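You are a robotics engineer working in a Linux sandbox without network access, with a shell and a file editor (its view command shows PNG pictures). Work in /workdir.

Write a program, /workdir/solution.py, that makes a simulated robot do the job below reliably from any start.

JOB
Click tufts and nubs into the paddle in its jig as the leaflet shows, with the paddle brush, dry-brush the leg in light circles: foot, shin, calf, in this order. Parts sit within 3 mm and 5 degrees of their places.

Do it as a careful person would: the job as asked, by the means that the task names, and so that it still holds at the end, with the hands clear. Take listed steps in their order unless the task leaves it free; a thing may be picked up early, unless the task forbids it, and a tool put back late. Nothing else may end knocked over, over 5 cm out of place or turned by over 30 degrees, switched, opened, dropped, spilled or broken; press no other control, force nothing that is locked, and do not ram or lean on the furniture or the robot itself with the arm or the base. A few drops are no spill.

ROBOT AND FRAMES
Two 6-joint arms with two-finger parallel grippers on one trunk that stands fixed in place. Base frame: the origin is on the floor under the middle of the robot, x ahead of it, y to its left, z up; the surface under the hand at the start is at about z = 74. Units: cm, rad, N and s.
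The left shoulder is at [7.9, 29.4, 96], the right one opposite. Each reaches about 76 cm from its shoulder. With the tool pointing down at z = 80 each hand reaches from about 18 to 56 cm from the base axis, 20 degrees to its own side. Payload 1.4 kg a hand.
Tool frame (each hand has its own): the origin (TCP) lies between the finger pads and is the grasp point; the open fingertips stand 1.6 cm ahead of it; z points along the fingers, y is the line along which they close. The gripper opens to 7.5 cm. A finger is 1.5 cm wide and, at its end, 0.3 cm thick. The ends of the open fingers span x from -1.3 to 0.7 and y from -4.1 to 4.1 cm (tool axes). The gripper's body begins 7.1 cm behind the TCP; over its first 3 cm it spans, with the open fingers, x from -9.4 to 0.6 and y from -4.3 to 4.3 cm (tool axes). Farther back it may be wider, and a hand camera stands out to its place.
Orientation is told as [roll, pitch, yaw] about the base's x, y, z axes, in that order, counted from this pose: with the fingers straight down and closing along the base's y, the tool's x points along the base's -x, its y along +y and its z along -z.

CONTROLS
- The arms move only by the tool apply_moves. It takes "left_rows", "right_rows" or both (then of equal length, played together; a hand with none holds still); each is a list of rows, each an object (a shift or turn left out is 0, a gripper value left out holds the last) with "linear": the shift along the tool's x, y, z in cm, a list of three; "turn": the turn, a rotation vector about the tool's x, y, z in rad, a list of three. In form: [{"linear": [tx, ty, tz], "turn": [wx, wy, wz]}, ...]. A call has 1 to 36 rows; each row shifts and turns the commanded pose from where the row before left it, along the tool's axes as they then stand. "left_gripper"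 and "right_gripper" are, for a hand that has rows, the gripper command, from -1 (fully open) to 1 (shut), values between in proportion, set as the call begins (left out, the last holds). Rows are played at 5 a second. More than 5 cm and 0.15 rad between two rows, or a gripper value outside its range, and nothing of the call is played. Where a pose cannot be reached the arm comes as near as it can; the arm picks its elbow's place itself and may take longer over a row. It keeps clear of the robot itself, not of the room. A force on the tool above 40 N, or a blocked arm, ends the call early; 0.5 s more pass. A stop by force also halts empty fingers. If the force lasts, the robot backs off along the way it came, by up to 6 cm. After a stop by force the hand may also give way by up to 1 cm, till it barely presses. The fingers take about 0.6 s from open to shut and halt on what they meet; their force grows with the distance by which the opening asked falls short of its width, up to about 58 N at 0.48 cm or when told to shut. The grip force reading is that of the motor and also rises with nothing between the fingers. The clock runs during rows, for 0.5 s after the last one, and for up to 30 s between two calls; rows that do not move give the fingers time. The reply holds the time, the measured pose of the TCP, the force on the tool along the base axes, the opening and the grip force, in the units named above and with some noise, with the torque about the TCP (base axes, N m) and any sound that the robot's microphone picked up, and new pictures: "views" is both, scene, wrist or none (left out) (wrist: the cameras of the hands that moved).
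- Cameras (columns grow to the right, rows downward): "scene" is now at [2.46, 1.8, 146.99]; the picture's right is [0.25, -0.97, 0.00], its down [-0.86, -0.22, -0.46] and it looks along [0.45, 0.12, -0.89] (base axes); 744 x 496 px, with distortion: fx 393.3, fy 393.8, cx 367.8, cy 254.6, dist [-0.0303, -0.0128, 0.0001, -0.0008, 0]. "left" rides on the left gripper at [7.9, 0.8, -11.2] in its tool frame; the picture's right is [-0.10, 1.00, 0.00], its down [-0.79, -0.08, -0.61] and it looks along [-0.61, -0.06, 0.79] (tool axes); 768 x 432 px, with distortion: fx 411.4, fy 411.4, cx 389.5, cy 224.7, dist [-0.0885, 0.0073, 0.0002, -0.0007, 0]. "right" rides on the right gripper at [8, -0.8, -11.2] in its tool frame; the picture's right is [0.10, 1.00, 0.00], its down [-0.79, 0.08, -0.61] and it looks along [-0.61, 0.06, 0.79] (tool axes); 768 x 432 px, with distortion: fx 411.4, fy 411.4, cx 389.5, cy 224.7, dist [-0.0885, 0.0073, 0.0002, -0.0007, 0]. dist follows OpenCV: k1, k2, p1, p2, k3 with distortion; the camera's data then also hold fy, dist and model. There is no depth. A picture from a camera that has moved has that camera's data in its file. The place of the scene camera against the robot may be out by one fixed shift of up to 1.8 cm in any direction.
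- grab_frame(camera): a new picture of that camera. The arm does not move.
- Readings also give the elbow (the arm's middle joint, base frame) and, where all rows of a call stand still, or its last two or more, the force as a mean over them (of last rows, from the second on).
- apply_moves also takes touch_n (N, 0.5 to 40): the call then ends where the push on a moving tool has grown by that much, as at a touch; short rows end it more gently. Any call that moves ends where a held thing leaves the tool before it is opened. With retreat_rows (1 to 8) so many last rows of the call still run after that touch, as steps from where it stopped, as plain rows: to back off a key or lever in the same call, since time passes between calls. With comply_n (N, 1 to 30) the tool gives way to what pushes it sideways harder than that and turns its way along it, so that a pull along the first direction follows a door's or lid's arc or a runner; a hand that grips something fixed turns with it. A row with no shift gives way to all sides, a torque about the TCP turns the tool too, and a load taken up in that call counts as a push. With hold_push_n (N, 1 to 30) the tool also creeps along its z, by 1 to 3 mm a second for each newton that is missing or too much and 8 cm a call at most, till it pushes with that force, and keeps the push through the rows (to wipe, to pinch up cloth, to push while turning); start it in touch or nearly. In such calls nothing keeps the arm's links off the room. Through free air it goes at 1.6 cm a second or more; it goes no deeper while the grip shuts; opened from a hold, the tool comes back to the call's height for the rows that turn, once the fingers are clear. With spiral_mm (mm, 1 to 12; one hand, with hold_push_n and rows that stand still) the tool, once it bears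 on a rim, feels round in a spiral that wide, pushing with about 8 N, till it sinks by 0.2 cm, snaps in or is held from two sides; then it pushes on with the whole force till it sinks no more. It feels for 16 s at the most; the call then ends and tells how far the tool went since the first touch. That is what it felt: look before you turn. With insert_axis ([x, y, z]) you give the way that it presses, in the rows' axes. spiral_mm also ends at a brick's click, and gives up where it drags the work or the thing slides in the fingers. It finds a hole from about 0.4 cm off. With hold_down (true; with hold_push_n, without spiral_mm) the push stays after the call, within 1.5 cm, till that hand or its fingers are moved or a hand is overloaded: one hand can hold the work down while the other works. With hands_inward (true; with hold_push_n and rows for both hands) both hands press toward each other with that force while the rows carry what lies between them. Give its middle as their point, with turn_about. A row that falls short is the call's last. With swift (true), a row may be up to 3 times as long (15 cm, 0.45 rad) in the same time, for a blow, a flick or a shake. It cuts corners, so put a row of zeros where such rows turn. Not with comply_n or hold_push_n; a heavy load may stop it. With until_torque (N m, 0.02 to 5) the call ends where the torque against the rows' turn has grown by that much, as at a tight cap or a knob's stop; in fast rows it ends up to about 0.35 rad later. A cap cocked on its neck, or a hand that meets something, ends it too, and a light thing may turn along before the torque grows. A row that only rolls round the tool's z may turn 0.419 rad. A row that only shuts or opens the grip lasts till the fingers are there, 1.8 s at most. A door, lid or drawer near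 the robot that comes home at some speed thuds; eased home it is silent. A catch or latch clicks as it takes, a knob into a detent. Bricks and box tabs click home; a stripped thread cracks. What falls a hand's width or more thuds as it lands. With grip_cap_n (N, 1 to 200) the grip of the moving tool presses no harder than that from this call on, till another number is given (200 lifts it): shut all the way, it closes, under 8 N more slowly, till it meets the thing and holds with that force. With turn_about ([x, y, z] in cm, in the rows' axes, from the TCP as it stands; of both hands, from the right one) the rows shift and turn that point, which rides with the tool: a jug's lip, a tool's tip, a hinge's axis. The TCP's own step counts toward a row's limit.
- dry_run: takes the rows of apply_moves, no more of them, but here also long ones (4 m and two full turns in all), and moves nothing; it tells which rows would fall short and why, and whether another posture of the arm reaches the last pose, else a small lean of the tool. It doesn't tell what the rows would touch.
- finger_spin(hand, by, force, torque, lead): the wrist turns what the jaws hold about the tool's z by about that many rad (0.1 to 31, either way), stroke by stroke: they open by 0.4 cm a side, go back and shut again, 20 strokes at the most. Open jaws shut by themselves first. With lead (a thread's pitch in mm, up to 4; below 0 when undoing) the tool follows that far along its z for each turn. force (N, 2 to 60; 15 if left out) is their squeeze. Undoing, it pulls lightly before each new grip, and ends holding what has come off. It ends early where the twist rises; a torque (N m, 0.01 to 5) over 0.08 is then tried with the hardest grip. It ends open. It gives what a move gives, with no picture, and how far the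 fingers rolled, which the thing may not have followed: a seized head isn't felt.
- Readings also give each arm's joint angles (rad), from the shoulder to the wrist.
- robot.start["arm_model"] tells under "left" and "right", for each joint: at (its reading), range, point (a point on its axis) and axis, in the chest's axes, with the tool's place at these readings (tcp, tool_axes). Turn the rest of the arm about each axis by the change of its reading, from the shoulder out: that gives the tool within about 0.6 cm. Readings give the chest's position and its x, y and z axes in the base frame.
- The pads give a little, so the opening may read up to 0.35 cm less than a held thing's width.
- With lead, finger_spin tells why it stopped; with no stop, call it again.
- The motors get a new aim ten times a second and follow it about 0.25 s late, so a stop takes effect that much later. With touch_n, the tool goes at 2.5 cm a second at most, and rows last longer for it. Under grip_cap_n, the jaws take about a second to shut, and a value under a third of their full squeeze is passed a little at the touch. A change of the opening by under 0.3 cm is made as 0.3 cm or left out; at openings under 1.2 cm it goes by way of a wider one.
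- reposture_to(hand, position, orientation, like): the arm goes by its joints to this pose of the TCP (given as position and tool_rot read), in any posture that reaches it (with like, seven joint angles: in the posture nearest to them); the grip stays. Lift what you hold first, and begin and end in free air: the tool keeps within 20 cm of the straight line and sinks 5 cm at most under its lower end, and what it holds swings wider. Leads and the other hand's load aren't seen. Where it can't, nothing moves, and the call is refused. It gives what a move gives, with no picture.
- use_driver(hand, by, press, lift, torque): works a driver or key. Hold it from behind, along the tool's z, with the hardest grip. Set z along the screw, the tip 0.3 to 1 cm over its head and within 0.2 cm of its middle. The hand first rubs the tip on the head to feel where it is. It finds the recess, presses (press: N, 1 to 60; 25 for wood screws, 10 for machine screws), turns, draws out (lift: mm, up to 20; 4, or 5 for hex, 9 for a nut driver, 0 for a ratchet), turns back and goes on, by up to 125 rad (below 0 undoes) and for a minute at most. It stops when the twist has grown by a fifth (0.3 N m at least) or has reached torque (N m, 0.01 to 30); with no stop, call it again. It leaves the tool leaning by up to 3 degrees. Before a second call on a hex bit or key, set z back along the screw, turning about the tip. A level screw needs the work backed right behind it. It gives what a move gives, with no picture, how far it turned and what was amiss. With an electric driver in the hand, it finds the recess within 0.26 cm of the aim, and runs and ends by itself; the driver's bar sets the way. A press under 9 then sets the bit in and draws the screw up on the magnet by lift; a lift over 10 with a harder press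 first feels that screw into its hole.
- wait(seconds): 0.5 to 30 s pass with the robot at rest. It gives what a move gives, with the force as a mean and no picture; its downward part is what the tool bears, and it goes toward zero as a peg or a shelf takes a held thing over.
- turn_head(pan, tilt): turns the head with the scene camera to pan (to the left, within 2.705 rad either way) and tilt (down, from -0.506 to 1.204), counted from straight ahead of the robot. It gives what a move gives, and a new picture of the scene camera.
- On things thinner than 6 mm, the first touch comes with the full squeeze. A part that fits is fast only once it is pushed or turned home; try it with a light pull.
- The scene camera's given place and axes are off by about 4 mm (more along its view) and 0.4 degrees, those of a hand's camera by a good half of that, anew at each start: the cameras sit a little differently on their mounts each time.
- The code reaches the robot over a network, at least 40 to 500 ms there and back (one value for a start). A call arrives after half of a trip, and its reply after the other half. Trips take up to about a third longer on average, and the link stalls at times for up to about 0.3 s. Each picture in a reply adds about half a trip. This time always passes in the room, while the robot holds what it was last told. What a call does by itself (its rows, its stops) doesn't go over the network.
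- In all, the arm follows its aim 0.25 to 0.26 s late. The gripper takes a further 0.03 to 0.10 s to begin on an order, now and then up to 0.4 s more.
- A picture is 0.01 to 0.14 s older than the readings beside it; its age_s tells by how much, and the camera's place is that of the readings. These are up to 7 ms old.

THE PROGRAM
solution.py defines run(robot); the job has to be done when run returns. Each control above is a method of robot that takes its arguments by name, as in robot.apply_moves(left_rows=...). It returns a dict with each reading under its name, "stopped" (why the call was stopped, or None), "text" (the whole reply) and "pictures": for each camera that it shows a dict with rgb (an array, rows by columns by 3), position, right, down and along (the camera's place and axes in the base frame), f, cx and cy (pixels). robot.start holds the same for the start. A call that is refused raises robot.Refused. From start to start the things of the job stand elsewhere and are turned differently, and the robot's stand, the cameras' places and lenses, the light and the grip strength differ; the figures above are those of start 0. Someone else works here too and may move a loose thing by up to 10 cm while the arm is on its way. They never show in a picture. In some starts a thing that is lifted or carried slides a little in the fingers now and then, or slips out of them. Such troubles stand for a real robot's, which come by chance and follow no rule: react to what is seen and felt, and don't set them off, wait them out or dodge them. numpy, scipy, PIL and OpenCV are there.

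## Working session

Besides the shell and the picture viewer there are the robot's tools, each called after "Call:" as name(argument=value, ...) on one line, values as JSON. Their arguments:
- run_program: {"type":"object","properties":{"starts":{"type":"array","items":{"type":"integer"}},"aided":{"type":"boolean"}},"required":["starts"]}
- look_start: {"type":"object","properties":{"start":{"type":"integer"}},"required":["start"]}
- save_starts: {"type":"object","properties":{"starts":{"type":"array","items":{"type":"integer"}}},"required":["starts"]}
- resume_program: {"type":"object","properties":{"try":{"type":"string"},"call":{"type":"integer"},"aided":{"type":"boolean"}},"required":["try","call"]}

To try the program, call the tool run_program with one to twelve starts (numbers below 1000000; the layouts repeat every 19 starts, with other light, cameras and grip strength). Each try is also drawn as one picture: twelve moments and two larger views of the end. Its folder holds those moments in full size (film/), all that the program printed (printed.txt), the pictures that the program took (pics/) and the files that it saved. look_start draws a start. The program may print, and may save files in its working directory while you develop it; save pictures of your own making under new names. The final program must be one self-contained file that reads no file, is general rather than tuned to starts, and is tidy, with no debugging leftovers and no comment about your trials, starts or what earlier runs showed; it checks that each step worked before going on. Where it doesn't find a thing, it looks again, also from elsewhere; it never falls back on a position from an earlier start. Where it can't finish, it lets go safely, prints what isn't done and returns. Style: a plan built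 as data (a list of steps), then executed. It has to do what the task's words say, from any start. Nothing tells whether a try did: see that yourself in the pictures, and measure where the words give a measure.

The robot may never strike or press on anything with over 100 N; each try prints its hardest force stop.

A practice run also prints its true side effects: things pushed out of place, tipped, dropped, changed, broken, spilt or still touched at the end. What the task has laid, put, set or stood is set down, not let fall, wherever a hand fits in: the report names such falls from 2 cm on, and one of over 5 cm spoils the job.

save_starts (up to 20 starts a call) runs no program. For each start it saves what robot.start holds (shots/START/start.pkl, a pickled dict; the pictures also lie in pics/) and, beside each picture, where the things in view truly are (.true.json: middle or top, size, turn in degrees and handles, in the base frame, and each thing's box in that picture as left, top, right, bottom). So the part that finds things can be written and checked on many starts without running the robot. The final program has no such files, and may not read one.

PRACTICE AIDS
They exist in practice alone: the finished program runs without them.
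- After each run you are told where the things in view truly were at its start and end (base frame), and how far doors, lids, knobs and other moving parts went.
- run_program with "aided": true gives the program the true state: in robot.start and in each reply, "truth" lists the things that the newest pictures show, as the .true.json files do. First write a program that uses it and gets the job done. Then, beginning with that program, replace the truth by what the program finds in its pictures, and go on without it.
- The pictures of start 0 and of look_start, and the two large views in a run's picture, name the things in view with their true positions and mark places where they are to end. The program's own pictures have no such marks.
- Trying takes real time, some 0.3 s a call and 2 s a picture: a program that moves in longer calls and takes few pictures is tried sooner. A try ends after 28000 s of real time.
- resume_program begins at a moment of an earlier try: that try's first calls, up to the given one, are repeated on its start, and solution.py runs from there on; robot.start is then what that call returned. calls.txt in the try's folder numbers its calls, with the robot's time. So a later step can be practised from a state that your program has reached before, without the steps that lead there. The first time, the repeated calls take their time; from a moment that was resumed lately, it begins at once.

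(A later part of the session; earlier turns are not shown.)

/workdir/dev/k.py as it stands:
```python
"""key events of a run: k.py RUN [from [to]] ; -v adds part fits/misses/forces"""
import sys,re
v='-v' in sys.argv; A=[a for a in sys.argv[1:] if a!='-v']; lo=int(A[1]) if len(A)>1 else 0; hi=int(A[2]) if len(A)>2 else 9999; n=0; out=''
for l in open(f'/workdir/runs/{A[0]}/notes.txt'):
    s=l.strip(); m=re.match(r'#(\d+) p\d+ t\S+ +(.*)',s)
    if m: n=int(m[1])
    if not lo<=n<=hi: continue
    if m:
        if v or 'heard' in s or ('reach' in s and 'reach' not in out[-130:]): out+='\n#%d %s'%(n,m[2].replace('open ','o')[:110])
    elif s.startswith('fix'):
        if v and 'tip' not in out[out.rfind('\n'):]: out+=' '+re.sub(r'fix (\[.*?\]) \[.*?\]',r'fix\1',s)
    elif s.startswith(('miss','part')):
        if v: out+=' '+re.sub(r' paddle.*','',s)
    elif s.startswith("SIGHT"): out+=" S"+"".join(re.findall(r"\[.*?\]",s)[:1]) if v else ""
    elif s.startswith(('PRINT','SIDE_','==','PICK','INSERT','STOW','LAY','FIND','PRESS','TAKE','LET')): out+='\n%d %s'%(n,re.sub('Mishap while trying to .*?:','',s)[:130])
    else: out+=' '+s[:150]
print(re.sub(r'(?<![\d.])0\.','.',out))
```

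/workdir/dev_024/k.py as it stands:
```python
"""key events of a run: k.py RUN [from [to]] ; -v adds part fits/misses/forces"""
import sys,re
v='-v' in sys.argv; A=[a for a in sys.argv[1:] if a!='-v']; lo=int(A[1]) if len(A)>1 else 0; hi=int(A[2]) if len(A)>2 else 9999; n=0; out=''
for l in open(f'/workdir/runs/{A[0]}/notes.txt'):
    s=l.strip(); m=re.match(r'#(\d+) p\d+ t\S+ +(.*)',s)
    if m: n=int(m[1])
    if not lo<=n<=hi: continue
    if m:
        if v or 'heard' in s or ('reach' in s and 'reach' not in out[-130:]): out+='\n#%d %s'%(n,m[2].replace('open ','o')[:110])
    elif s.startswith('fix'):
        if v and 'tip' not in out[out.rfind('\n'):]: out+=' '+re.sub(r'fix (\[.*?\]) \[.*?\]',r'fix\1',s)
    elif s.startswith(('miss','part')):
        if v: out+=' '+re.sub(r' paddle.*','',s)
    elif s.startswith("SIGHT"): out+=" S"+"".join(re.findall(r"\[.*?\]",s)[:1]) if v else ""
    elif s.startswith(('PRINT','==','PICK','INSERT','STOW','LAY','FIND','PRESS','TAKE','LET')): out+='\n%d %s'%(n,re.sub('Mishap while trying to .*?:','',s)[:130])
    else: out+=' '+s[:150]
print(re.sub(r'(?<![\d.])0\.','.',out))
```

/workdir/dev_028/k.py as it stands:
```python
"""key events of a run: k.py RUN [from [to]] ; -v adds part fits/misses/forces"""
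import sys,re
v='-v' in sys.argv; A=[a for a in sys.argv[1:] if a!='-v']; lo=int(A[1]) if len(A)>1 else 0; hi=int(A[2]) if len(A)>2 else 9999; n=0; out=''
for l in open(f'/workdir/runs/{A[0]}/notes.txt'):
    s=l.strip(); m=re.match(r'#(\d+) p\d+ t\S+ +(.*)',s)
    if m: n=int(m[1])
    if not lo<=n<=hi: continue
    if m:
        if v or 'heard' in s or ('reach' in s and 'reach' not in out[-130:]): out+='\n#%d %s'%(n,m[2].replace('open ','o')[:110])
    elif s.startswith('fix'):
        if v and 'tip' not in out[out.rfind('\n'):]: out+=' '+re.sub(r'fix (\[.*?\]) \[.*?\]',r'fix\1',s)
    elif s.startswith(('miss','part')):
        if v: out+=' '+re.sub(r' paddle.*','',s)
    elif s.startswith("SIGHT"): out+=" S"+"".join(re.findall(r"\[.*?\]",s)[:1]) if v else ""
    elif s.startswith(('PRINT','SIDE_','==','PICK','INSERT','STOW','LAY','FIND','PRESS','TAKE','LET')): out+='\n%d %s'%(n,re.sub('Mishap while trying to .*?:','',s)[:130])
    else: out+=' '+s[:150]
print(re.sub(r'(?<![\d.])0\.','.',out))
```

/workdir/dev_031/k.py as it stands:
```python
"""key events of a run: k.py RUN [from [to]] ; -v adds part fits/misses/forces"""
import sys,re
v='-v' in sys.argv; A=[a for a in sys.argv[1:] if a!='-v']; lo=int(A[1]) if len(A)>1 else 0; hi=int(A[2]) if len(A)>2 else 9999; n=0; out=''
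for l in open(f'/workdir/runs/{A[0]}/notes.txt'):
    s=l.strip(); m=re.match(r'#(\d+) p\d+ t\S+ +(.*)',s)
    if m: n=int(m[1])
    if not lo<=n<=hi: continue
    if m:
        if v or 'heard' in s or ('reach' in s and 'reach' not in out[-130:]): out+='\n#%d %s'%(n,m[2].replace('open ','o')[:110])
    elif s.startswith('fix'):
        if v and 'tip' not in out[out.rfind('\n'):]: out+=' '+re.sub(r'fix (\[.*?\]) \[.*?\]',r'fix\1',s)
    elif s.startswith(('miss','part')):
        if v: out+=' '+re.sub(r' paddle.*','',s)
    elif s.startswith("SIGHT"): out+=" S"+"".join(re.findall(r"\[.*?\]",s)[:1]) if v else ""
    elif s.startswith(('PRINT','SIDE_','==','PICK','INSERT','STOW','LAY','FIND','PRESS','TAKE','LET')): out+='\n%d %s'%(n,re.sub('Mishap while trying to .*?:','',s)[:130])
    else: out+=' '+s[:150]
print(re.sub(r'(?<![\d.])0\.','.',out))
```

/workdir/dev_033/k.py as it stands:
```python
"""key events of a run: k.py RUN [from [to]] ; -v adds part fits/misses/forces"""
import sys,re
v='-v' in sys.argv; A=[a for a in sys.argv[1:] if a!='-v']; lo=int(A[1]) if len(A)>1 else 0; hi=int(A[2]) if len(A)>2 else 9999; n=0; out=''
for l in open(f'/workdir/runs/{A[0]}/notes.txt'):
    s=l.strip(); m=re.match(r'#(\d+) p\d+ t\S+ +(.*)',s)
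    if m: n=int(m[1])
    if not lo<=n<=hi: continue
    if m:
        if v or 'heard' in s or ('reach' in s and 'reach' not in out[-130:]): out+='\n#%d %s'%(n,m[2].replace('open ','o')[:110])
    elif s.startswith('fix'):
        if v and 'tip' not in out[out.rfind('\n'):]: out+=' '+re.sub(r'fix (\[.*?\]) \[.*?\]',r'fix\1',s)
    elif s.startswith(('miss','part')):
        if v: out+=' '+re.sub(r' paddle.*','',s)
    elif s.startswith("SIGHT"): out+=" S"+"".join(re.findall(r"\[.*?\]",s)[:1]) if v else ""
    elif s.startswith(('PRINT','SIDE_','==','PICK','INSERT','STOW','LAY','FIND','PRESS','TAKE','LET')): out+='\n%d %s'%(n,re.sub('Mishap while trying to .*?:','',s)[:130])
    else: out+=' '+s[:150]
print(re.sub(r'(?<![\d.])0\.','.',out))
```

Call:
run_program(starts=[213,301,302,303,304,305,306,307,308,309,311,312], aided=true)

```text
start 213: the program ran to its end; ended at 646 s after 238 calls; force stops 0; side effects: none; picture: runs/035_start213/film.png
truly, at the start (base frame, cm): massage nub middle [32.0, -7.2, 77.2], turned -90.0 degrees; massage nub middle [39.5, -12.7, 77.2], turned -90.0 degrees; massage nub middle [47.0, 3.8, 77.2], turned -90.0 degrees; pale bristle tuft middle [32.0, 3.8, 77.5], turned -90.0 degrees; dark bristle tuft middle [39.5, -1.7, 77.5], turned -90.0 degrees; pale bristle tuft middle [47.0, -12.7, 77.5], turned -90.0 degrees; dark bristle tuft middle [32.0, -12.7, 77.5], turned -90.0 degrees; pale bristle tuft middle [39.5, -7.2, 77.5], turned -90.0 degrees; dark bristle tuft middle [47.0, -7.2, 77.5], turned -90.0 degrees; pale bristle tuft middle [47.0, -1.7, 77.5], turned -90.0 degrees; dark bristle tuft middle [32.0, -1.7, 77.5], turned -90.0 degrees; pale bristle tuft middle [39.5, 3.8, 77.5], turned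 -90.0 degrees; paddle brush middle [39.3, 15.3, 77.4], turned -90.0 degrees; practice leg middle [39.5, 44.3, 77.3], turned -90.0 degrees; purple face cloth middle [30.2, -36.6, 76.8], its own corners [[32.5, -25.3, 74.3], [36.1, -37.0, 74.5], [26.8, -48.0, 74.3], [36.6, -34.8, 78.6]], 21% lying open; brush work board middle [39.5, 23.8, 75.7], turned -90.0 degrees
truly, at the end (base frame, cm): massage nub middle [48.8, 15.2, 78.8], turned -54.0 degrees; massage nub middle [46.6, 15.2, 78.8], turned -37.0 degrees; massage nub middle [44.4, 15.2, 78.8], turned -57.0 degrees; pale bristle tuft middle [51.5, 15.1, 79.1], turned -62.0 degrees; dark bristle tuft middle [45.4, 12.7, 79.1], turned -69.0 degrees; pale bristle tuft middle [43.3, 16.9, 79.1], turned -65.0 degrees; dark bristle tuft middle [50.1, 17.0, 79.1], turned -59.0 degrees; pale bristle tuft middle [47.9, 17.7, 79.1], turned -58.0 degrees; dark bristle tuft middle [45.5, 17.7, 79.1], turned -65.0 degrees; pale bristle tuft middle [43.2, 13.5, 79.1], turned -40.0 degrees; dark bristle tuft middle [50.1, 13.3, 79.1], turned -130.0 degrees; pale bristle tuft middle [47.8, 12.6, 79.1], turned -45.0 degrees; paddle brush middle [39.5, 15.2, 77.4], turned -91.0 degrees; practice leg middle [39.5, 44.3, 77.3], turned -90.0 degrees; purple face cloth middle [30.2, -36.6, 76.8], its own corners [[32.5, -25.3, 74.3], [36.1, -37.0, 74.5], [26.8, -48.0, 74.3], [36.6, -34.8, 78.6]], 21% lying open; rose soap pack middle [27.5, -59.5, 75.4], turned -87.0 degrees
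Done.

start 301: the program ran to its end; ended at 670 s after 255 calls; force stops 0; side effects: none; picture: runs/035_start301/film.png
truly, at the start (base frame, cm): massage nub middle [42.0, -2.2, 77.2], turned -90.0 degrees; massage nub middle [49.5, -7.7, 77.2], turned -90.0 degrees; massage nub middle [57.0, 8.8, 77.2], turned -90.0 degrees; pale bristle tuft middle [42.0, 8.8, 77.5], turned -90.0 degrees; dark bristle tuft middle [49.5, 3.3, 77.5], turned -90.0 degrees; pale bristle tuft middle [57.0, -7.7, 77.5], turned -90.0 degrees; dark bristle tuft middle [42.0, -7.7, 77.5], turned -90.0 degrees; pale bristle tuft middle [49.5, -2.2, 77.5], turned -90.0 degrees; dark bristle tuft middle [57.0, -2.2, 77.5], turned -90.0 degrees; pale bristle tuft middle [57.0, 3.3, 77.5], turned -90.0 degrees; dark bristle tuft middle [42.0, 3.3, 77.5], turned -90.0 degrees; pale bristle tuft middle [49.5, 8.8, 77.5], turned -90.0 degrees; paddle brush middle [49.3, 20.3, 77.4], turned -90.0 degrees; practice leg middle [49.5, 49.3, 77.3], turned -90.0 degrees; purple face cloth middle [40.2, -31.6, 76.8], its own corners [[42.5, -20.3, 74.3], [46.1, -32.0, 74.5], [36.8, -43.0, 74.3], [46.6, -29.8, 78.6]], 21% lying open; rose soap pack middle [37.5, -54.5, 75.4], turned -87.0 degrees
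truly, at the end (base frame, cm): massage nub middle [56.8, 20.3, 78.8], turned -48.0 degrees; massage nub middle [54.6, 20.2, 78.8], turned -52.0 degrees; massage nub middle [59.0, 20.3, 78.8], turned -77.0 degrees; pale bristle tuft middle [53.6, 18.5, 79.1], turned -48.0 degrees; dark bristle tuft middle [55.7, 22.7, 79.1], turned -36.0 degrees; pale bristle tuft middle [58.1, 22.8, 79.1], turned -51.0 degrees; dark bristle tuft middle [60.3, 22.2, 79.1], turned -65.0 degrees; pale bristle tuft middle [58.2, 17.8, 79.1], turned -51.0 degrees; dark bristle tuft middle [60.4, 18.5, 79.1], turned -18.0 degrees; pale bristle tuft middle [61.7, 20.4, 79.1], turned -71.0 degrees; dark bristle tuft middle [55.8, 17.7, 79.1], turned -72.0 degrees; pale bristle tuft middle [53.5, 21.9, 79.1], turned -77.0 degrees; paddle brush middle [49.8, 20.1, 77.4], turned -89.0 degrees; practice leg middle [49.5, 49.3, 77.3], turned -90.0 degrees; rose soap pack middle [37.5, -54.5, 75.4], turned -87.0 degrees; purple face cloth middle [40.2, -31.6, 76.8], its own corners [[42.5, -20.3, 74.3], [46.1, -32.0, 74.5], [36.8, -43.0, 74.3], [46.6, -29.8, 78.6]], 21% lying open
Done.

start 302: the program ran to its end; ended at 684 s after 264 calls; force stops 0; side effects: none; picture: runs/035_start302/film.png
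truly, at the start (base frame, cm): massage nub middle [37.0, -12.2, 77.2], turned -90.0 degrees; massage nub middle [44.5, -17.7, 77.2], turned -90.0 degrees; massage nub middle [52.0, -1.2, 77.2], turned -90.0 degrees; pale bristle tuft middle [37.0, -1.2, 77.5], turned -90.0 degrees; dark bristle tuft middle [44.5, -6.7, 77.5], turned -90.0 degrees; pale bristle tuft middle [52.0, -17.7, 77.5], turned -90.0 degrees; dark bristle tuft middle [37.0, -17.7, 77.5], turned -90.0 degrees; pale bristle tuft middle [44.5, -12.2, 77.5], turned -90.0 degrees; dark bristle tuft middle [52.0, -12.2, 77.5], turned -90.0 degrees; pale bristle tuft middle [52.0, -6.7, 77.5], turned -90.0 degrees; dark bristle tuft middle [37.0, -6.7, 77.5], turned -90.0 degrees; pale bristle tuft middle [44.5, -1.2, 77.5], turned -90.0 degrees; paddle brush middle [44.3, 10.3, 77.4], turned -90.0 degrees; practice leg middle [41.1, 39.1, 77.3], turned -78.0 degrees; brush work board middle [44.5, 18.8, 75.7], turned -90.0 degrees; purple face cloth middle [35.3, -41.5, 76.8], its own corners [[37.5, -30.3, 74.3], [41.1, -42.0, 74.5], [31.8, -53.0, 74.3], [41.6, -39.8, 78.6]], 21% lying open
truly, at the end (base frame, cm): massage nub middle [53.7, 10.1, 78.8], turned -59.0 degrees; massage nub middle [49.3, 10.1, 78.8], turned -78.0 degrees; massage nub middle [51.5, 10.1, 78.8], turned -57.0 degrees; pale bristle tuft middle [52.8, 7.6, 79.1], turned -39.0 degrees; dark bristle tuft middle [50.4, 12.6, 79.1], turned -78.0 degrees; pale bristle tuft middle [48.2, 8.4, 79.1], turned -81.0 degrees; dark bristle tuft middle [55.1, 8.3, 79.1], turned 3.0 degrees; pale bristle tuft middle [56.4, 10.2, 79.1], turned -62.0 degrees; dark bristle tuft middle [50.4, 7.6, 79.1], turned -67.0 degrees; pale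 bristle tuft middle [48.2, 11.8, 79.1], turned -70.0 degrees; dark bristle tuft middle [55.0, 12.0, 79.1], turned -72.0 degrees; pale bristle tuft middle [52.8, 12.7, 79.1], turned -68.0 degrees; paddle brush middle [44.5, 10.1, 77.4], turned -90.0 degrees; practice leg middle [41.1, 39.1, 77.3], turned -78.0 degrees; purple face cloth middle [35.3, -41.5, 76.8], its own corners [[37.5, -30.3, 74.3], [41.1, -42.0, 74.5], [31.8, -53.0, 74.3], [41.6, -39.8, 78.6]], 21% lying open; rose soap pack middle [32.5, -64.5, 75.4], turned -87.0 degrees
Done.

start 303: the program ran to its end; ended at 608 s after 253 calls; force stops 0; side effects: none; picture: runs/035_start303/film.png
truly, at the start (base frame, cm): massage nub middle [32.0, -7.2, 77.2], turned -90.0 degrees; massage nub middle [39.5, -12.7, 77.2], turned -90.0 degrees; massage nub middle [47.0, 3.8, 77.2], turned -90.0 degrees; pale bristle tuft middle [32.0, 3.8, 77.5], turned -90.0 degrees; dark bristle tuft middle [39.5, -1.7, 77.5], turned -90.0 degrees; pale bristle tuft middle [47.0, -12.7, 77.5], turned -90.0 degrees; dark bristle tuft middle [32.0, -12.7, 77.5], turned -90.0 degrees; pale bristle tuft middle [39.5, -7.2, 77.5], turned -90.0 degrees; dark bristle tuft middle [47.0, -7.2, 77.5], turned -90.0 degrees; pale bristle tuft middle [47.0, -1.7, 77.5], turned -90.0 degrees; dark bristle tuft middle [32.0, -1.7, 77.5], turned -90.0 degrees; pale bristle tuft middle [39.5, 3.8, 77.5], turned -90.0 degrees; paddle brush middle [39.3, 15.3, 77.4], turned -90.0 degrees; practice leg middle [39.5, 44.3, 77.3], turned -90.0 degrees; brush work board middle [39.5, 23.8, 75.7], turned -90.0 degrees; purple face cloth middle [30.2, -36.6, 76.8], its own corners [[32.5, -25.3, 74.3], [36.1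, -37.0, 74.5], [26.8, -48.0, 74.3], [36.6, -34.8, 78.6]], 21% lying open
truly, at the end (base frame, cm): massage nub middle [48.9, 15.2, 78.8], turned -52.0 degrees; massage nub middle [44.5, 15.1, 78.8], turned -37.0 degrees; massage nub middle [46.7, 15.2, 78.8], turned -54.0 degrees; pale bristle tuft middle [51.6, 15.3, 79.1], turned -61.0 degrees; dark bristle tuft middle [45.5, 17.6, 79.1], turned -82.0 degrees; pale bristle tuft middle [43.4, 13.4, 79.1], turned -89.0 degrees; dark bristle tuft middle [50.2, 17.1, 79.1], turned -72.0 degrees; pale bristle tuft middle [47.9, 17.7, 79.1], turned -55.0 degrees; dark bristle tuft middle [45.7, 12.6, 79.1], turned -68.0 degrees; pale bristle tuft middle [43.3, 16.8, 79.1], turned -60.0 degrees; dark bristle tuft middle [50.3, 13.4, 79.1], turned -130.0 degrees; pale bristle tuft middle [48.1, 12.7, 79.1], turned -42.0 degrees; paddle brush middle [39.7, 15.0, 77.4], turned -88.0 degrees; practice leg middle [39.5, 44.3, 77.3], turned -90.0 degrees; purple face cloth middle [30.2, -36.6, 76.8], its own corners [[32.5, -25.3, 74.3], [36.1, -37.0, 74.5], [26.8, -48.0, 74.3], [36.6, -34.8, 78.6]], 21% lying open; rose soap pack middle [27.5, -59.5, 75.4], turned -87.0 degrees
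Mishap while trying to turn the bristles up: stopped in row 24 (right hand): the held thing left the tool.
Done.

start 304: the program ran to its end; ended at 597 s after 246 calls; force stops 0; side effects: none; picture: runs/035_start304/film.png
truly, at the start (base frame, cm): massage nub middle [32.0, -7.2, 77.2], turned -90.0 degrees; massage nub middle [39.5, -12.7, 77.2], turned -90.0 degrees; massage nub middle [47.0, 3.8, 77.2], turned -90.0 degrees; pale bristle tuft middle [32.0, 3.8, 77.5], turned -90.0 degrees; dark bristle tuft middle [39.5, -1.7, 77.5], turned -90.0 degrees; pale bristle tuft middle [47.0, -12.7, 77.5], turned -90.0 degrees; dark bristle tuft middle [32.0, -12.7, 77.5], turned -90.0 degrees; pale bristle tuft middle [39.5, -7.2, 77.5], turned -90.0 degrees; dark bristle tuft middle [47.0, -7.2, 77.5], turned -90.0 degrees; pale bristle tuft middle [47.0, -1.7, 77.5], turned -90.0 degrees; dark bristle tuft middle [32.0, -1.7, 77.5], turned -90.0 degrees; pale bristle tuft middle [39.5, 3.8, 77.5], turned -90.0 degrees; paddle brush middle [39.3, 15.3, 77.4], turned -90.0 degrees; practice leg middle [39.5, 44.3, 77.3], turned -90.0 degrees; purple face cloth middle [30.3, -36.5, 76.8], its own corners [[32.5, -25.3, 74.3], [36.1, -37.0, 74.5], [26.8, -48.0, 74.3], [36.6, -34.8, 78.6]], 21% lying open; brush work board middle [39.5, 23.8, 75.7], turned -90.0 degrees
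truly, at the end (base frame, cm): massage nub middle [48.7, 15.1, 78.8], turned -54.0 degrees; massage nub middle [44.3, 15.1, 78.8], turned -39.0 degrees; massage nub middle [46.5, 15.1, 78.8], turned -57.0 degrees; pale bristle tuft middle [51.4, 15.1, 79.1], turned -62.0 degrees; dark bristle tuft middle [45.4, 17.6, 79.1], turned -85.0 degrees; pale bristle tuft middle [43.2, 13.4, 79.1], turned -48.0 degrees; dark bristle tuft middle [50.0, 17.0, 79.1], turned -75.0 degrees; pale bristle tuft middle [47.8, 17.7, 79.1], turned -59.0 degrees; dark bristle tuft middle [45.4, 12.6, 79.1], turned -70.0 degrees; pale bristle tuft middle [43.2, 16.9, 79.1], turned -65.0 degrees; dark bristle tuft middle [50.0, 13.3, 79.1], turned -131.0 degrees; pale bristle tuft middle [47.8, 12.6, 79.1], turned -44.0 degrees; paddle brush middle [39.5, 15.2, 77.4], turned -90.0 degrees; practice leg middle [39.5, 44.3, 77.3], turned -90.0 degrees; purple face cloth middle [30.3, -36.5, 76.8], its own corners [[32.5, -25.3, 74.3], [36.1, -37.0, 74.5], [26.8, -48.0, 74.3], [36.6, -34.8, 78.6]], 21% lying open; rose soap pack middle [27.5, -59.5, 75.4], turned -87.0 degrees
Done.

start 305: the program ran to its end; ended at 770 s after 291 calls; force stops 0; side effects: none; picture: runs/035_start305/film.png
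truly, at the start (base frame, cm): massage nub middle [42.0, -2.2, 77.2], turned -90.0 degrees; massage nub middle [49.5, -7.7, 77.2], turned -90.0 degrees; massage nub middle [57.0, 8.8, 77.2], turned -90.0 degrees; pale bristle tuft middle [42.0, 8.8, 77.5], turned -90.0 degrees; dark bristle tuft middle [49.5, 3.3, 77.5], turned -90.0 degrees; pale bristle tuft middle [57.0, -7.7, 77.5], turned -90.0 degrees; dark bristle tuft middle [42.0, -7.7, 77.5], turned -90.0 degrees; pale bristle tuft middle [49.5, -2.2, 77.5], turned -90.0 degrees; dark bristle tuft middle [57.0, -2.2, 77.5], turned -90.0 degrees; pale bristle tuft middle [57.0, 3.3, 77.5], turned -90.0 degrees; dark bristle tuft middle [42.0, 3.3, 77.5], turned -90.0 degrees; pale bristle tuft middle [49.5, 8.8, 77.5], turned -90.0 degrees; paddle brush middle [49.3, 20.3, 77.4], turned -90.0 degrees; practice leg middle [49.5, 49.3, 77.3], turned -90.0 degrees; purple face cloth middle [40.3, -31.5, 76.8], its own corners [[42.5, -20.3, 74.3], [46.1, -32.0, 74.5], [36.8, -42.9, 74.3], [46.6, -29.8, 78.6]], 21% lying open; rose soap pack middle [37.5, -54.5, 75.4], turned -87.0 degrees
truly, at the end (base frame, cm): massage nub middle [56.6, 20.1, 78.8], turned -50.0 degrees; massage nub middle [54.4, 20.1, 78.8], turned -53.0 degrees; massage nub middle [58.8, 20.2, 78.8], turned -77.0 degrees; pale bristle tuft middle [57.9, 17.6, 79.1], turned -51.0 degrees; dark bristle tuft middle [55.4, 22.6, 79.1], turned -37.0 degrees; pale bristle tuft middle [53.2, 21.8, 79.1], turned -69.0 degrees; dark bristle tuft middle [55.5, 17.6, 79.1], turned -63.0 degrees; pale bristle tuft middle [53.3, 18.4, 79.1], turned -36.0 degrees; dark bristle tuft middle [60.1, 18.4, 79.1], turned -18.0 degrees; pale bristle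 tuft middle [61.5, 20.2, 79.1], turned -72.0 degrees; dark bristle tuft middle [60.1, 22.0, 79.1], turned -97.0 degrees; pale bristle tuft middle [57.8, 22.7, 79.1], turned -72.0 degrees; paddle brush middle [49.5, 20.0, 77.4], turned -89.0 degrees; practice leg middle [49.5, 49.3, 77.3], turned -90.0 degrees; rose soap pack middle [37.5, -54.5, 75.4], turned -87.0 degrees; purple face cloth middle [40.3, -31.5, 76.8], its own corners [[42.5, -20.3, 74.3], [46.1, -32.0, 74.5], [36.8, -42.9, 74.3], [46.6, -29.8, 78.6]], 21% lying open
Mishap while trying to put the brush back: the brush doesn't lie flat in its jig.
Done.

start 306: the program ran to its end; ended at 717 s after 253 calls; force stops 0; side effects: none; picture: runs/035_start306/film.png
truly, at the start (base frame, cm): massage nub middle [42.0, -17.2, 77.2], turned -90.0 degrees; massage nub middle [49.5, -22.7, 77.2], turned -90.0 degrees; massage nub middle [57.0, -6.2, 77.2], turned -90.0 degrees; pale bristle tuft middle [42.0, -6.2, 77.5], turned -90.0 degrees; dark bristle tuft middle [49.5, -11.7, 77.5], turned -90.0 degrees; pale bristle tuft middle [57.0, -22.7, 77.5], turned -90.0 degrees; dark bristle tuft middle [42.0, -22.7, 77.5], turned -90.0 degrees; pale bristle tuft middle [49.5, -17.2, 77.5], turned -90.0 degrees; dark bristle tuft middle [57.0, -17.2, 77.5], turned -90.0 degrees; pale bristle tuft middle [57.0, -11.7, 77.5], turned -90.0 degrees; dark bristle tuft middle [42.0, -11.7, 77.5], turned -90.0 degrees; pale bristle tuft middle [49.5, -6.2, 77.5], turned -90.0 degrees; paddle brush middle [49.3, 5.3, 77.4], turned -90.0 degrees; practice leg middle [49.5, 34.3, 77.3], turned -90.0 degrees; purple face cloth middle [40.3, -46.5, 76.8], its own corners [[42.5, -35.3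, 74.3], [46.1, -47.0, 74.5], [36.8, -57.9, 74.3], [46.6, -44.8, 78.6]], 21% lying open; brush work board middle [49.5, 13.8, 75.7], turned -90.0 degrees
truly, at the end (base frame, cm): massage nub middle [58.6, 5.2, 78.8], turned -61.0 degrees; massage nub middle [54.2, 5.1, 78.8], turned -84.0 degrees; massage nub middle [56.4, 5.2, 78.8], turned -78.0 degrees; pale bristle tuft middle [61.3, 5.3, 79.1], turned -68.0 degrees; dark bristle tuft middle [59.9, 7.1, 79.1], turned -79.0 degrees; pale bristle tuft middle [53.0, 6.8, 79.1], turned -71.0 degrees; dark bristle tuft middle [60.0, 3.4, 79.1], turned -58.0 degrees; pale bristle tuft middle [57.7, 2.7, 79.1], turned -85.0 degrees; dark bristle tuft middle [55.3, 2.7, 79.1], turned -67.0 degrees; pale bristle tuft middle [53.1, 3.4, 79.1], turned -91.0 degrees; dark bristle tuft middle [55.2, 7.6, 79.1], turned -76.0 degrees; pale bristle tuft middle [57.6, 7.7, 79.1], turned -54.0 degrees; paddle brush middle [49.4, 5.1, 77.4], turned -89.0 degrees; practice leg middle [49.5, 34.3, 77.3], turned -90.0 degrees; purple face cloth middle [40.3, -46.5, 76.8], its own corners [[42.5, -35.3, 74.3], [46.1, -47.0, 74.5], [36.8, -57.9, 74.3], [46.6, -44.8, 78.6]], 21% lying open; rose soap pack middle [37.5, -69.5, 75.4], turned -87.0 degrees
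Done.

start 307: the program ran to its end; ended at 611 s after 249 calls; force stops 0; side effects: none; picture: runs/035_start307/film.png
truly, at the start (base frame, cm): massage nub middle [32.0, -7.2, 77.2], turned -90.0 degrees; massage nub middle [39.5, -12.7, 77.2], turned -90.0 degrees; massage nub middle [47.0, 3.8, 77.2], turned -90.0 degrees; pale bristle tuft middle [32.0, 3.8, 77.5], turned -90.0 degrees; dark bristle tuft middle [39.5, -1.7, 77.5], turned -90.0 degrees; pale bristle tuft middle [47.0, -12.7, 77.5], turned -90.0 degrees; dark bristle tuft middle [32.0, -12.7, 77.5], turned -90.0 degrees; pale bristle tuft middle [39.5, -7.2, 77.5], turned -90.0 degrees; dark bristle tuft middle [47.0, -7.2, 77.5], turned -90.0 degrees; pale bristle tuft middle [47.0, -1.7, 77.5], turned -90.0 degrees; dark bristle tuft middle [32.0, -1.7, 77.5], turned -90.0 degrees; pale bristle tuft middle [39.5, 3.8, 77.5], turned -90.0 degrees; paddle brush middle [39.3, 15.3, 77.4], turned -90.0 degrees; practice leg middle [39.5, 44.3, 77.3], turned -90.0 degrees; brush work board middle [39.5, 23.8, 75.7], turned -90.0 degrees; purple face cloth middle [30.3, -36.5, 76.8], its own corners [[32.5, -25.3, 74.3], [36.1, -37.0, 74.5], [26.8, -48.0, 74.3], [36.6, -34.8, 78.6]], 21% lying open
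truly, at the end (base frame, cm): massage nub middle [48.8, 15.2, 78.8], turned -55.0 degrees; massage nub middle [44.4, 15.2, 78.8], turned -38.0 degrees; massage nub middle [46.6, 15.2, 78.8], turned -63.0 degrees; pale bristle tuft middle [51.5, 15.2, 79.1], turned -63.0 degrees; dark bristle tuft middle [45.5, 12.7, 79.1], turned -69.0 degrees; pale bristle tuft middle [43.3, 16.9, 79.1], turned -64.0 degrees; dark bristle tuft middle [50.2, 17.0, 79.1], turned -75.0 degrees; pale bristle tuft middle [47.9, 17.7, 79.1], turned -58.0 degrees; dark bristle tuft middle [45.5, 17.7, 79.1], turned -78.0 degrees; pale bristle tuft middle [43.3, 13.5, 79.1], turned -37.0 degrees; dark bristle tuft middle [50.1, 13.4, 79.1], turned -133.0 degrees; pale bristle tuft middle [47.9, 12.7, 79.1], turned -44.0 degrees; paddle brush middle [39.6, 15.2, 77.4], turned -90.0 degrees; practice leg middle [39.5, 44.3, 77.3], turned -90.0 degrees; purple face cloth middle [30.3, -36.5, 76.8], its own corners [[32.5, -25.3, 74.3], [36.1, -37.0, 74.5], [26.8, -48.0, 74.3], [36.6, -34.8, 78.6]], 21% lying open; rose soap pack middle [27.5, -59.5, 75.4], turned -87.0 degrees
Mishap while trying to put the brush back: stopped in row 9 (left hand): the held thing left the tool.
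Done.

start 308: the program ran to its end; ended at 565 s after 240 calls; force stops 0; side effects: none; picture: runs/035_start308/film.png
truly, at the start (base frame, cm): massage nub middle [32.0, -7.2, 77.2], turned -90.0 degrees; massage nub middle [39.5, -12.7, 77.2], turned -90.0 degrees; massage nub middle [47.0, 3.8, 77.2], turned -90.0 degrees; pale bristle tuft middle [32.0, 3.8, 77.5], turned -90.0 degrees; dark bristle tuft middle [39.5, -1.7, 77.5], turned -90.0 degrees; pale bristle tuft middle [47.0, -12.7, 77.5], turned -90.0 degrees; dark bristle tuft middle [32.0, -12.7, 77.5], turned -90.0 degrees; pale bristle tuft middle [39.5, -7.2, 77.5], turned -90.0 degrees; dark bristle tuft middle [47.0, -7.2, 77.5], turned -90.0 degrees; pale bristle tuft middle [47.0, -1.7, 77.5], turned -90.0 degrees; dark bristle tuft middle [32.0, -1.7, 77.5], turned -90.0 degrees; pale bristle tuft middle [39.5, 3.8, 77.5], turned -90.0 degrees; paddle brush middle [39.3, 15.3, 77.4], turned -90.0 degrees; practice leg middle [39.5, 44.3, 77.3], turned -90.0 degrees; purple face cloth middle [30.2, -36.6, 76.8], its own corners [[32.5, -25.3, 74.3], [36.1, -37.0, 74.5], [26.8, -48.0, 74.3], [36.6, -34.8, 78.6]], 21% lying open; brush work board middle [39.5, 23.8, 75.7], turned -90.0 degrees
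truly, at the end (base frame, cm): massage nub middle [48.8, 15.2, 78.8], turned -53.0 degrees; massage nub middle [46.6, 15.2, 78.8], turned -37.0 degrees; massage nub middle [44.4, 15.2, 78.8], turned -57.0 degrees; pale bristle tuft middle [51.5, 15.2, 79.1], turned -62.0 degrees; dark bristle tuft middle [45.5, 12.7, 79.1], turned -69.0 degrees; pale bristle tuft middle [43.3, 16.9, 79.1], turned -63.0 degrees; dark bristle tuft middle [50.2, 17.0, 79.1], turned -58.0 degrees; pale bristle tuft middle [47.9, 17.7, 79.1], turned -57.0 degrees; dark bristle tuft middle [45.5, 17.7, 79.1], turned -64.0 degrees; pale bristle tuft middle [43.3, 13.5, 79.1], turned -39.0 degrees; dark bristle tuft middle [50.2, 13.4, 79.1], turned -131.0 degrees; pale bristle tuft middle [47.9, 12.7, 79.1], turned -45.0 degrees; paddle brush middle [39.6, 15.2, 77.4], turned -90.0 degrees; practice leg middle [39.5, 44.3, 77.3], turned -90.0 degrees; purple face cloth middle [30.2, -36.6, 76.8], its own corners [[32.5, -25.3, 74.3], [36.1, -37.0, 74.5], [26.8, -48.0, 74.3], [36.6, -34.8, 78.6]], 21% lying open; rose soap pack middle [27.5, -59.5, 75.4], turned -87.0 degrees
Done.

start 309: the program ran to its end; ended at 635 s after 270 calls; force stops 0; side effects: none; picture: runs/035_start309/film.png
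truly, at the start (base frame, cm): massage nub middle [32.0, -2.2, 77.2], turned -90.0 degrees; massage nub middle [39.5, -7.7, 77.2], turned -90.0 degrees; massage nub middle [47.0, 8.8, 77.2], turned -90.0 degrees; pale bristle tuft middle [32.0, 8.8, 77.5], turned -90.0 degrees; dark bristle tuft middle [39.5, 3.3, 77.5], turned -90.0 degrees; pale bristle tuft middle [47.0, -7.7, 77.5], turned -90.0 degrees; dark bristle tuft middle [32.0, -7.7, 77.5], turned -90.0 degrees; pale bristle tuft middle [39.5, -2.2, 77.5], turned -90.0 degrees; dark bristle tuft middle [47.0, -2.2, 77.5], turned -90.0 degrees; pale bristle tuft middle [47.0, 3.3, 77.5], turned -90.0 degrees; dark bristle tuft middle [32.0, 3.3, 77.5], turned -90.0 degrees; pale bristle tuft middle [39.5, 8.8, 77.5], turned -90.0 degrees; paddle brush middle [39.3, 20.3, 77.4], turned -90.0 degrees; practice leg middle [39.5, 49.3, 77.3], turned -90.0 degrees; purple face cloth middle [30.2, -31.6, 76.8], its own corners [[32.5, -20.3, 74.3], [36.1, -32.0, 74.5], [26.8, -43.0, 74.3], [36.6, -29.8, 78.6]], 21% lying open; rose soap pack middle [27.5, -54.5, 75.4], turned -87.0 degrees
truly, at the end (base frame, cm): massage nub middle [49.0, 20.3, 78.8], turned -53.0 degrees; massage nub middle [46.8, 20.3, 78.8], turned -41.0 degrees; massage nub middle [44.6, 20.3, 78.8], turned -63.0 degrees; pale bristle tuft middle [51.7, 20.3, 79.1], turned -62.0 degrees; dark bristle tuft middle [45.6, 17.8, 79.1], turned -74.0 degrees; pale bristle tuft middle [43.4, 22.0, 79.1], turned -59.0 degrees; dark bristle tuft middle [50.3, 22.1, 79.1], turned -66.0 degrees; pale bristle tuft middle [48.1, 22.8, 79.1], turned -55.0 degrees; dark bristle tuft middle [45.7, 22.8, 79.1], turned -32.0 degrees; pale bristle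 tuft middle [43.4, 18.6, 79.1], turned -45.0 degrees; dark bristle tuft middle [50.3, 18.4, 79.1], turned -1.0 degrees; pale bristle tuft middle [48.0, 17.7, 79.1], turned -52.0 degrees; paddle brush middle [39.7, 20.3, 77.4], turned -90.0 degrees; practice leg middle [39.5, 49.3, 77.3], turned -90.0 degrees; rose soap pack middle [27.5, -54.5, 75.4], turned -87.0 degrees; purple face cloth middle [30.2, -31.6, 76.8], its own corners [[32.5, -20.3, 74.3], [36.1, -32.0, 74.5], [26.8, -43.0, 74.3], [36.6, -29.8, 78.6]], 21% lying open
Mishap while trying to put the brush back: the brush doesn't lie flat in its jig.
Done.

start 311: the program ran to its end; ended at 631 s after 266 calls; force stops 0; side effects: none; picture: runs/035_start311/film.png
truly, at the start (base frame, cm): massage nub middle [37.0, -2.2, 77.2], turned -90.0 degrees; massage nub middle [44.5, -7.7, 77.2], turned -90.0 degrees; massage nub middle [52.0, 8.8, 77.2], turned -90.0 degrees; pale bristle tuft middle [37.0, 8.8, 77.5], turned -90.0 degrees; dark bristle tuft middle [44.5, 3.3, 77.5], turned -90.0 degrees; pale bristle tuft middle [52.0, -7.7, 77.5], turned -90.0 degrees; dark bristle tuft middle [37.0, -7.7, 77.5], turned -90.0 degrees; pale bristle tuft middle [44.5, -2.2, 77.5], turned -90.0 degrees; dark bristle tuft middle [52.0, -2.2, 77.5], turned -90.0 degrees; pale bristle tuft middle [52.0, 3.3, 77.5], turned -90.0 degrees; dark bristle tuft middle [37.0, 3.3, 77.5], turned -90.0 degrees; pale bristle tuft middle [44.5, 8.8, 77.5], turned -90.0 degrees; paddle brush middle [44.3, 20.3, 77.4], turned -90.0 degrees; practice leg middle [44.5, 49.3, 77.3], turned -90.0 degrees; purple face cloth middle [35.2, -31.6, 76.8], its own corners [[37.5, -20.3, 74.3], [41.1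, -32.0, 74.5], [31.8, -43.0, 74.3], [41.6, -29.8, 78.6]], 21% lying open; rose soap pack middle [32.5, -54.5, 75.4], turned -87.0 degrees
truly, at the end (base frame, cm): massage nub middle [53.9, 20.2, 78.8], turned -55.0 degrees; massage nub middle [51.7, 20.2, 78.8], turned -43.0 degrees; massage nub middle [49.5, 20.2, 78.8], turned -64.0 degrees; pale bristle tuft middle [56.6, 20.2, 79.1], turned -66.0 degrees; dark bristle tuft middle [50.6, 17.7, 79.1], turned -76.0 degrees; pale bristle tuft middle [48.4, 22.0, 79.1], turned -68.0 degrees; dark bristle tuft middle [55.3, 22.1, 79.1], turned -84.0 degrees; pale bristle tuft middle [53.0, 22.8, 79.1], turned -58.0 degrees; dark bristle tuft middle [50.6, 22.7, 79.1], turned -84.0 degrees; pale bristle tuft middle [48.4, 18.5, 79.1], turned -47.0 degrees; dark bristle tuft middle [55.3, 18.4, 79.1], turned -4.0 degrees; pale bristle tuft middle [53.0, 17.7, 79.1], turned -54.0 degrees; paddle brush middle [44.7, 20.2, 77.4], turned -90.0 degrees; practice leg middle [44.5, 49.3, 77.3], turned -90.0 degrees; rose soap pack middle [32.5, -54.5, 75.4], turned -87.0 degrees; purple face cloth middle [35.2, -31.6, 76.8], its own corners [[37.5, -20.3, 74.3], [41.1, -32.0, 74.5], [31.8, -43.0, 74.3], [41.6, -29.8, 78.6]], 21% lying open
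Mishap while trying to put the brush back: the brush doesn't lie flat in its jig.
Done.

start 312: the program ran to its end; ended at 635 s after 239 calls; force stops 0; side effects: none; picture: runs/035_start312/film.png
truly, at the start (base frame, cm): massage nub middle [37.0, 2.8, 77.2], turned -90.0 degrees; massage nub middle [44.5, -2.7, 77.2], turned -90.0 degrees; massage nub middle [52.0, 13.8, 77.2], turned -90.0 degrees; pale bristle tuft middle [37.0, 13.8, 77.5], turned -90.0 degrees; dark bristle tuft middle [44.5, 8.3, 77.5], turned -90.0 degrees; pale bristle tuft middle [52.0, -2.7, 77.5], turned -90.0 degrees; dark bristle tuft middle [37.0, -2.7, 77.5], turned -90.0 degrees; pale bristle tuft middle [44.5, 2.8, 77.5], turned -90.0 degrees; dark bristle tuft middle [52.0, 2.8, 77.5], turned -90.0 degrees; pale bristle tuft middle [52.0, 8.3, 77.5], turned -90.0 degrees; dark bristle tuft middle [37.0, 8.3, 77.5], turned -90.0 degrees; pale bristle tuft middle [44.5, 13.8, 77.5], turned -90.0 degrees; paddle brush middle [44.3, 25.3, 77.4], turned -90.0 degrees; practice leg middle [44.5, 54.3, 77.3], turned -90.0 degrees; rose soap pack middle [32.5, -49.5, 75.4], turned -87.0 degrees; purple face cloth middle [35.3, -26.5, 76.8], its own corners [[37.5, -15.3, 74.3], [41.1, -27.0, 74.5], [31.8, -38.0, 74.3], [41.6, -24.8, 78.6]], 21% lying open
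truly, at the end (base frame, cm): massage nub middle [53.8, 25.2, 78.8], turned -54.0 degrees; massage nub middle [51.6, 25.2, 78.8], turned -48.0 degrees; massage nub middle [49.4, 25.2, 78.8], turned -69.0 degrees; pale bristle tuft middle [56.5, 25.2, 79.1], turned -68.0 degrees; dark bristle tuft middle [50.5, 22.7, 79.1], turned -83.0 degrees; pale bristle tuft middle [48.3, 26.9, 79.1], turned -72.0 degrees; dark bristle tuft middle [55.2, 27.0, 79.1], turned -76.0 degrees; pale bristle tuft middle [52.9, 27.7, 79.1], turned -57.0 degrees; dark bristle tuft middle [50.5, 27.7, 79.1], turned -40.0 degrees; pale bristle tuft middle [48.3, 23.5, 79.1], turned -52.0 degrees; dark bristle tuft middle [55.2, 23.4, 79.1], turned -12.0 degrees; pale bristle tuft middle [52.9, 22.7, 79.1], turned -62.0 degrees; paddle brush middle [44.6, 25.2, 77.4], turned -90.0 degrees; practice leg middle [44.5, 54.3, 77.3], turned -90.0 degrees; rose soap pack middle [32.5, -49.5, 75.4], turned -87.0 degrees; hair oil box middle [41.5, -50.5, 75.7], turned -94.0 degrees
Done.
```

```bash
cd /workdir; for s in 305 309 311; do echo "=== $s"; python3 dev/k.py 035_start$s 200 500 -v | sed -e 's/sup [-0-9. ]\{40,\}/.../' | grep -B9 "PRINT  the brush" | cut -c1-300 ; done; echo; for d in runs/035_*; do python3 dev/k.py ${d#runs/} 200 500 -v | grep -B1 "== make sure" | head -1 | sed -e 's/.*fix/fix/' | cut -c1-260; done
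```

```text
=== 305
#261 L10 o2.32 F[-2.7, 1.3, -.1] fix[-.03 -.07 .58] tip [-15.56 -.18 86.34] sup .82 BRUSH True .96 [.06 -.01 -.03 .00 -.13 .02] TRUTH [48.4, 20.0, 87.5] 1 [86.5, 88.5] dir [1.00 .00 -.02] mine [-7.91 -.22 87.47] .2 [1.00 -.01 -.00]
#262 L9 o2.32 F[-.9, .2, -.1] fix[-.06 .21 .17] tip [-15.42 .17 81.03] sup .83 BRUSH True .97 [.01 .00 -.01 .12 -.04 .02] TRUTH [48.7, 20.3, 82.0] 1 [80.9, 83.0] dir [1.00 .00 -.02] mine [-7.75 .25 82.10] .6 [1.00 .01 -.01] miss [.75 -.33 -1.14]
#263 L9 o2.32 F[-.3, -.2, 1.0]
#264 grab_frame fix[-.01 .12 .13] tip [-14.55 .06 80.14] sup .84 miss [-.12 -.22 -1.60]
#265 L8 o2.32 F[.2, .2, 1.9] miss [.02 .16 -.87]
#266 L3 o2.32 F[-.5, -.1, .6] miss [-.06 .02 -1.40]
#267 L4 o2.32 F[-.8, .7, 5.5]
#268 L1 o4.72 F[.0, .3, .3]
#269 L8 o4.72 F[-1.1, -.2, .5] fix[.39 -.50 -.27] tip [-5.06 -.54 86.76] sup .9 BRUSH True .84 [1.18 -.47 .46 -7.24 .14 .96] TRUTH [50.5, 19.8, 77.8] 7 [76.2, 79.3] dir [1.00 .02 .02] mine [-5.82 -.53 77.86] 7.3 [1.00 .02 -.00]
269 PRINT  the brush doesn't lie flat in its jig. RECOVER
=== 309
#240 L10 o2.32 F[.0, .2, 1.3] fix[.31 -.12 .33] tip [-15.03 -.21 86.26] sup .8 BRUSH True .96 [-.03 -.01 -.06 -.33 .04 -.10] TRUTH [38.8, 19.9, 87.7] 2 [86.5, 88.9] dir [1.00 -.02 -.03] mine [-7.48 -.36 87.70] 1.5 [1.00 -.02 -.03]
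#241 L9 o2.32 F[.1, .3, .2] fix[-.08 .30 .24] tip [-15.27 .26 81.11] sup .82 BRUSH True .96 [.02 -.00 -.01 .11 -.04 -.00] TRUTH [38.8, 20.3, 82.3] 2 [81.1, 83.6] dir [1.00 .00 -.03] mine [-7.70 .21 82.52] 1.6 [1.00 -.01 -.03] miss [.68 -.19 -1.43]
#242 L9 o2.32 F[-.4, -.4, 1.3]
#243 grab_frame fix[-.07 .15 .17] tip [-14.68 .41 79.91] sup .84 miss [.08 -.40 -1.47]
#244 L8 o2.32 F[-.7, .9, -.8] miss [.10 .14 -.69]
#245 L3 o2.32 F[-.9, -.8, -.4] miss [-.07 .04 -1.63]
#246 L4 o2.32 F[-2.3, -1.0, 4.1]
#247 L1 o4.73 F[-.6, -.1, 1.5]
#248 L8 o4.73 F[-3.6, .7, -.4] fix[.29 -.51 -.36] tip [-5.07 -.59 86.67] sup .87 BRUSH True .87 [1.08 -.39 .33 -7.59 -.73 -.50] TRUTH [40.4, 19.8, 77.8] 7 [76.2, 79.3] dir [1.00 .00 .02] mine [-5.91 -.52 77.78] 7.7 [1.00 -.01 .01]
248 PRINT  the brush doesn't lie flat in its jig. RECOVER
=== 311
#237 L10 o2.34 F[-.3, -.1, .8] fix[.30 -.09 .54] tip [-14.98 -.15 86.22] sup .84 BRUSH True .96 [.09 -.01 -.04 -.78 .07 -.04] TRUTH [43.8, 20.0, 87.7] 1 [86.7, 88.7] dir [1.00 -.02 -.02] mine [-7.43 -.22 87.67] 1.6 [1.00 -.01 .00]
#238 L9 o2.34 F[.0, .6, .7] fix[-.07 .32 .27] tip [-15.40 .47 81.05] sup .84 BRUSH True .95 [.02 .00 -.01 -.01 -.03 .00] TRUTH [43.7, 20.5, 82.1] 2 [80.9, 83.3] dir [1.00 .00 -.03] mine [-7.79 .42 82.29] 1.4 [1.00 -.00 -.02] miss [.77 -.40 -1.22]
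#239 L9 o2.34 F[.7, .5, 1.2]
#240 grab_frame fix[.06 -.01 -.07] tip [-14.58 .08 79.67] sup .8 miss [-.04 -.09 -1.22]
#241 L8 o2.34 F[.8, .5, .9] miss [.03 .11 -.90]
#242 L3 o2.34 F[.3, .0, 1.0] miss [.02 .07 -1.34]
#243 L3 o2.34 F[-1.5, .4, 2.9]
#244 L1 o4.74 F[-1.5, .6, .3]
#245 L8 o4.74 F[-4.5, .2, -.2] fix[.20 -.40 -.10] tip [-5.24 -.33 86.85] sup .83 BRUSH True .82 [.89 -.31 .37 -7.43 -.41 -.06] TRUTH [45.2, 19.9, 77.8] 7 [76.2, 79.3] dir [1.00 .00 .02] mine [-6.11 -.42 77.80] 7.5 [1.00 .00 .01]
245 PRINT  the brush doesn't lie flat in its jig. RECOVER

fix[.05 -.10 -.04] tip [-5.42 -.13 86.88] sup .85 BRUSH True .84 [.26 .02 .07 -.53 .54 -.76] TRUTH [39.5, 15.2, 77.4] 0 [76.6, 78.2] dir [1.00 -.02 .00] mine [-6.75 -.03 77.44] .8 [1.00 -.02 -.01]
fix[.48 -.49 -.36] tip [-4.91 -.62 86.71] sup .89 BRUSH True .84 [.58 -.26 .10 -.44 .99 1.38] TRUTH [49.8, 20.1, 77.4] 0 [76.6, 78.2] dir [1.00 .02 .00] mine [-6.44 -.19 77.44] 1.1 [1.00 .02 -.02]
fix[.07 -.40 .01] tip [-5.43 -.40 86.97] sup .88 BRUSH True .85 [.24 -.21 .02 -.58 .43 .08] TRUTH [44.5, 10.1, 77.4] 0 [76.6, 78.2] dir [1.00 .02 .00] mine [-6.77 -.22 77.40] .7 [1.00 .01 -.01]
fix[.35 -.34 -.19] tip [-4.78 -.04 86.62] sup .86 BRUSH True .8 [.47 -.39 .04 -.58 .68 1.53] TRUTH [39.7, 15.0, 77.4] 0 [76.6, 78.2] dir [1.00 .03 .00] mine [-6.54 -.32 77.40] .9 [1.00 .03 -.01]
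fix[.03 -.21 .06] tip [-5.40 -.21 86.84] sup .82 BRUSH True .8 [.22 -.10 -.02 -.39 .19 -.42] TRUTH [39.5, 15.2, 77.4] 0 [76.6, 78.2] dir [1.00 .00 .00] mine [-6.79 -.13 77.37] .4 [1.00 -.00 -.00]
fix[.21 -.34 .04] tip [-5.17 -.36 87.01] sup .93 BRUSH True .84 [.30 -.32 .09 -.45 .84 .92] TRUTH [49.5, 20.0, 77.4] 0 [76.6, 78.2] dir [1.00 .02 .00] mine [-6.71 -.28 77.45] 1.0 [1.00 .01 -.01]
fix[.36 -.44 .01] tip [-4.84 -.19 87.04] sup .89 BRUSH True .84 [.18 -.26 .05 -.57 .92 .65] TRUTH [49.4, 5.1, 77.4] 0 [76.6, 78.2] dir [1.00 .02 .00] mine [-6.83 -.23 77.40] 1.1 [1.00 .01 -.02]
fix[.19 -.18 .00] tip [-5.11 -.16 87.05] sup .84 BRUSH True .79 [.37 -.05 .03 -.53 .74 -.41] TRUTH [39.6, 15.2, 77.4] 0 [76.6, 78.2] dir [1.00 .00 .00] mine [-6.64 -.08 77.39] .9 [1.00 -.01 -.01]
fix[.13 -.06 .06] tip [-5.25 -.12 86.88] sup .88 BRUSH True .83 [.38 -.01 .07 -.64 .71 -.42] TRUTH [39.6, 15.2, 77.4] 0 [76.6, 78.2] dir [1.00 .00 .00] mine [-6.63 -.05 77.43] 1.0 [1.00 -.01 -.01]
fix[.30 -.27 -.17] tip [-5.16 -.30 86.95] sup .86 BRUSH True .85 [.53 .05 -.09 -.45 .02 -.54] TRUTH [39.7, 20.3, 77.4] 0 [76.6, 78.2] dir [1.00 .00 .00] mine [-6.47 .02 77.31] .4 [1.00 -.01 -.00]
fix[.25 -.30 -.18] tip [-5.33 -.43 86.72] sup .86 BRUSH True .85 [.43 -.01 .03 -.38 .42 -.28] TRUTH [44.7, 20.2, 77.4] 0 [76.6, 78.2] dir [1.00 .00 .00] mine [-6.57 -.03 77.41] .6 [1.00 -.00 -.01]
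fix[.18 -.36 -.11] tip [-5.04 -.62 87.07] sup .91 BRUSH True .87 [.37 -.11 -.03 -.48 .02 -.04] TRUTH [44.6, 25.2, 77.4] 0 [76.6, 78.2] dir [1.00 .02 .00] mine [-6.64 -.12 77.37] .5 [1.00 .01 -.00]
```

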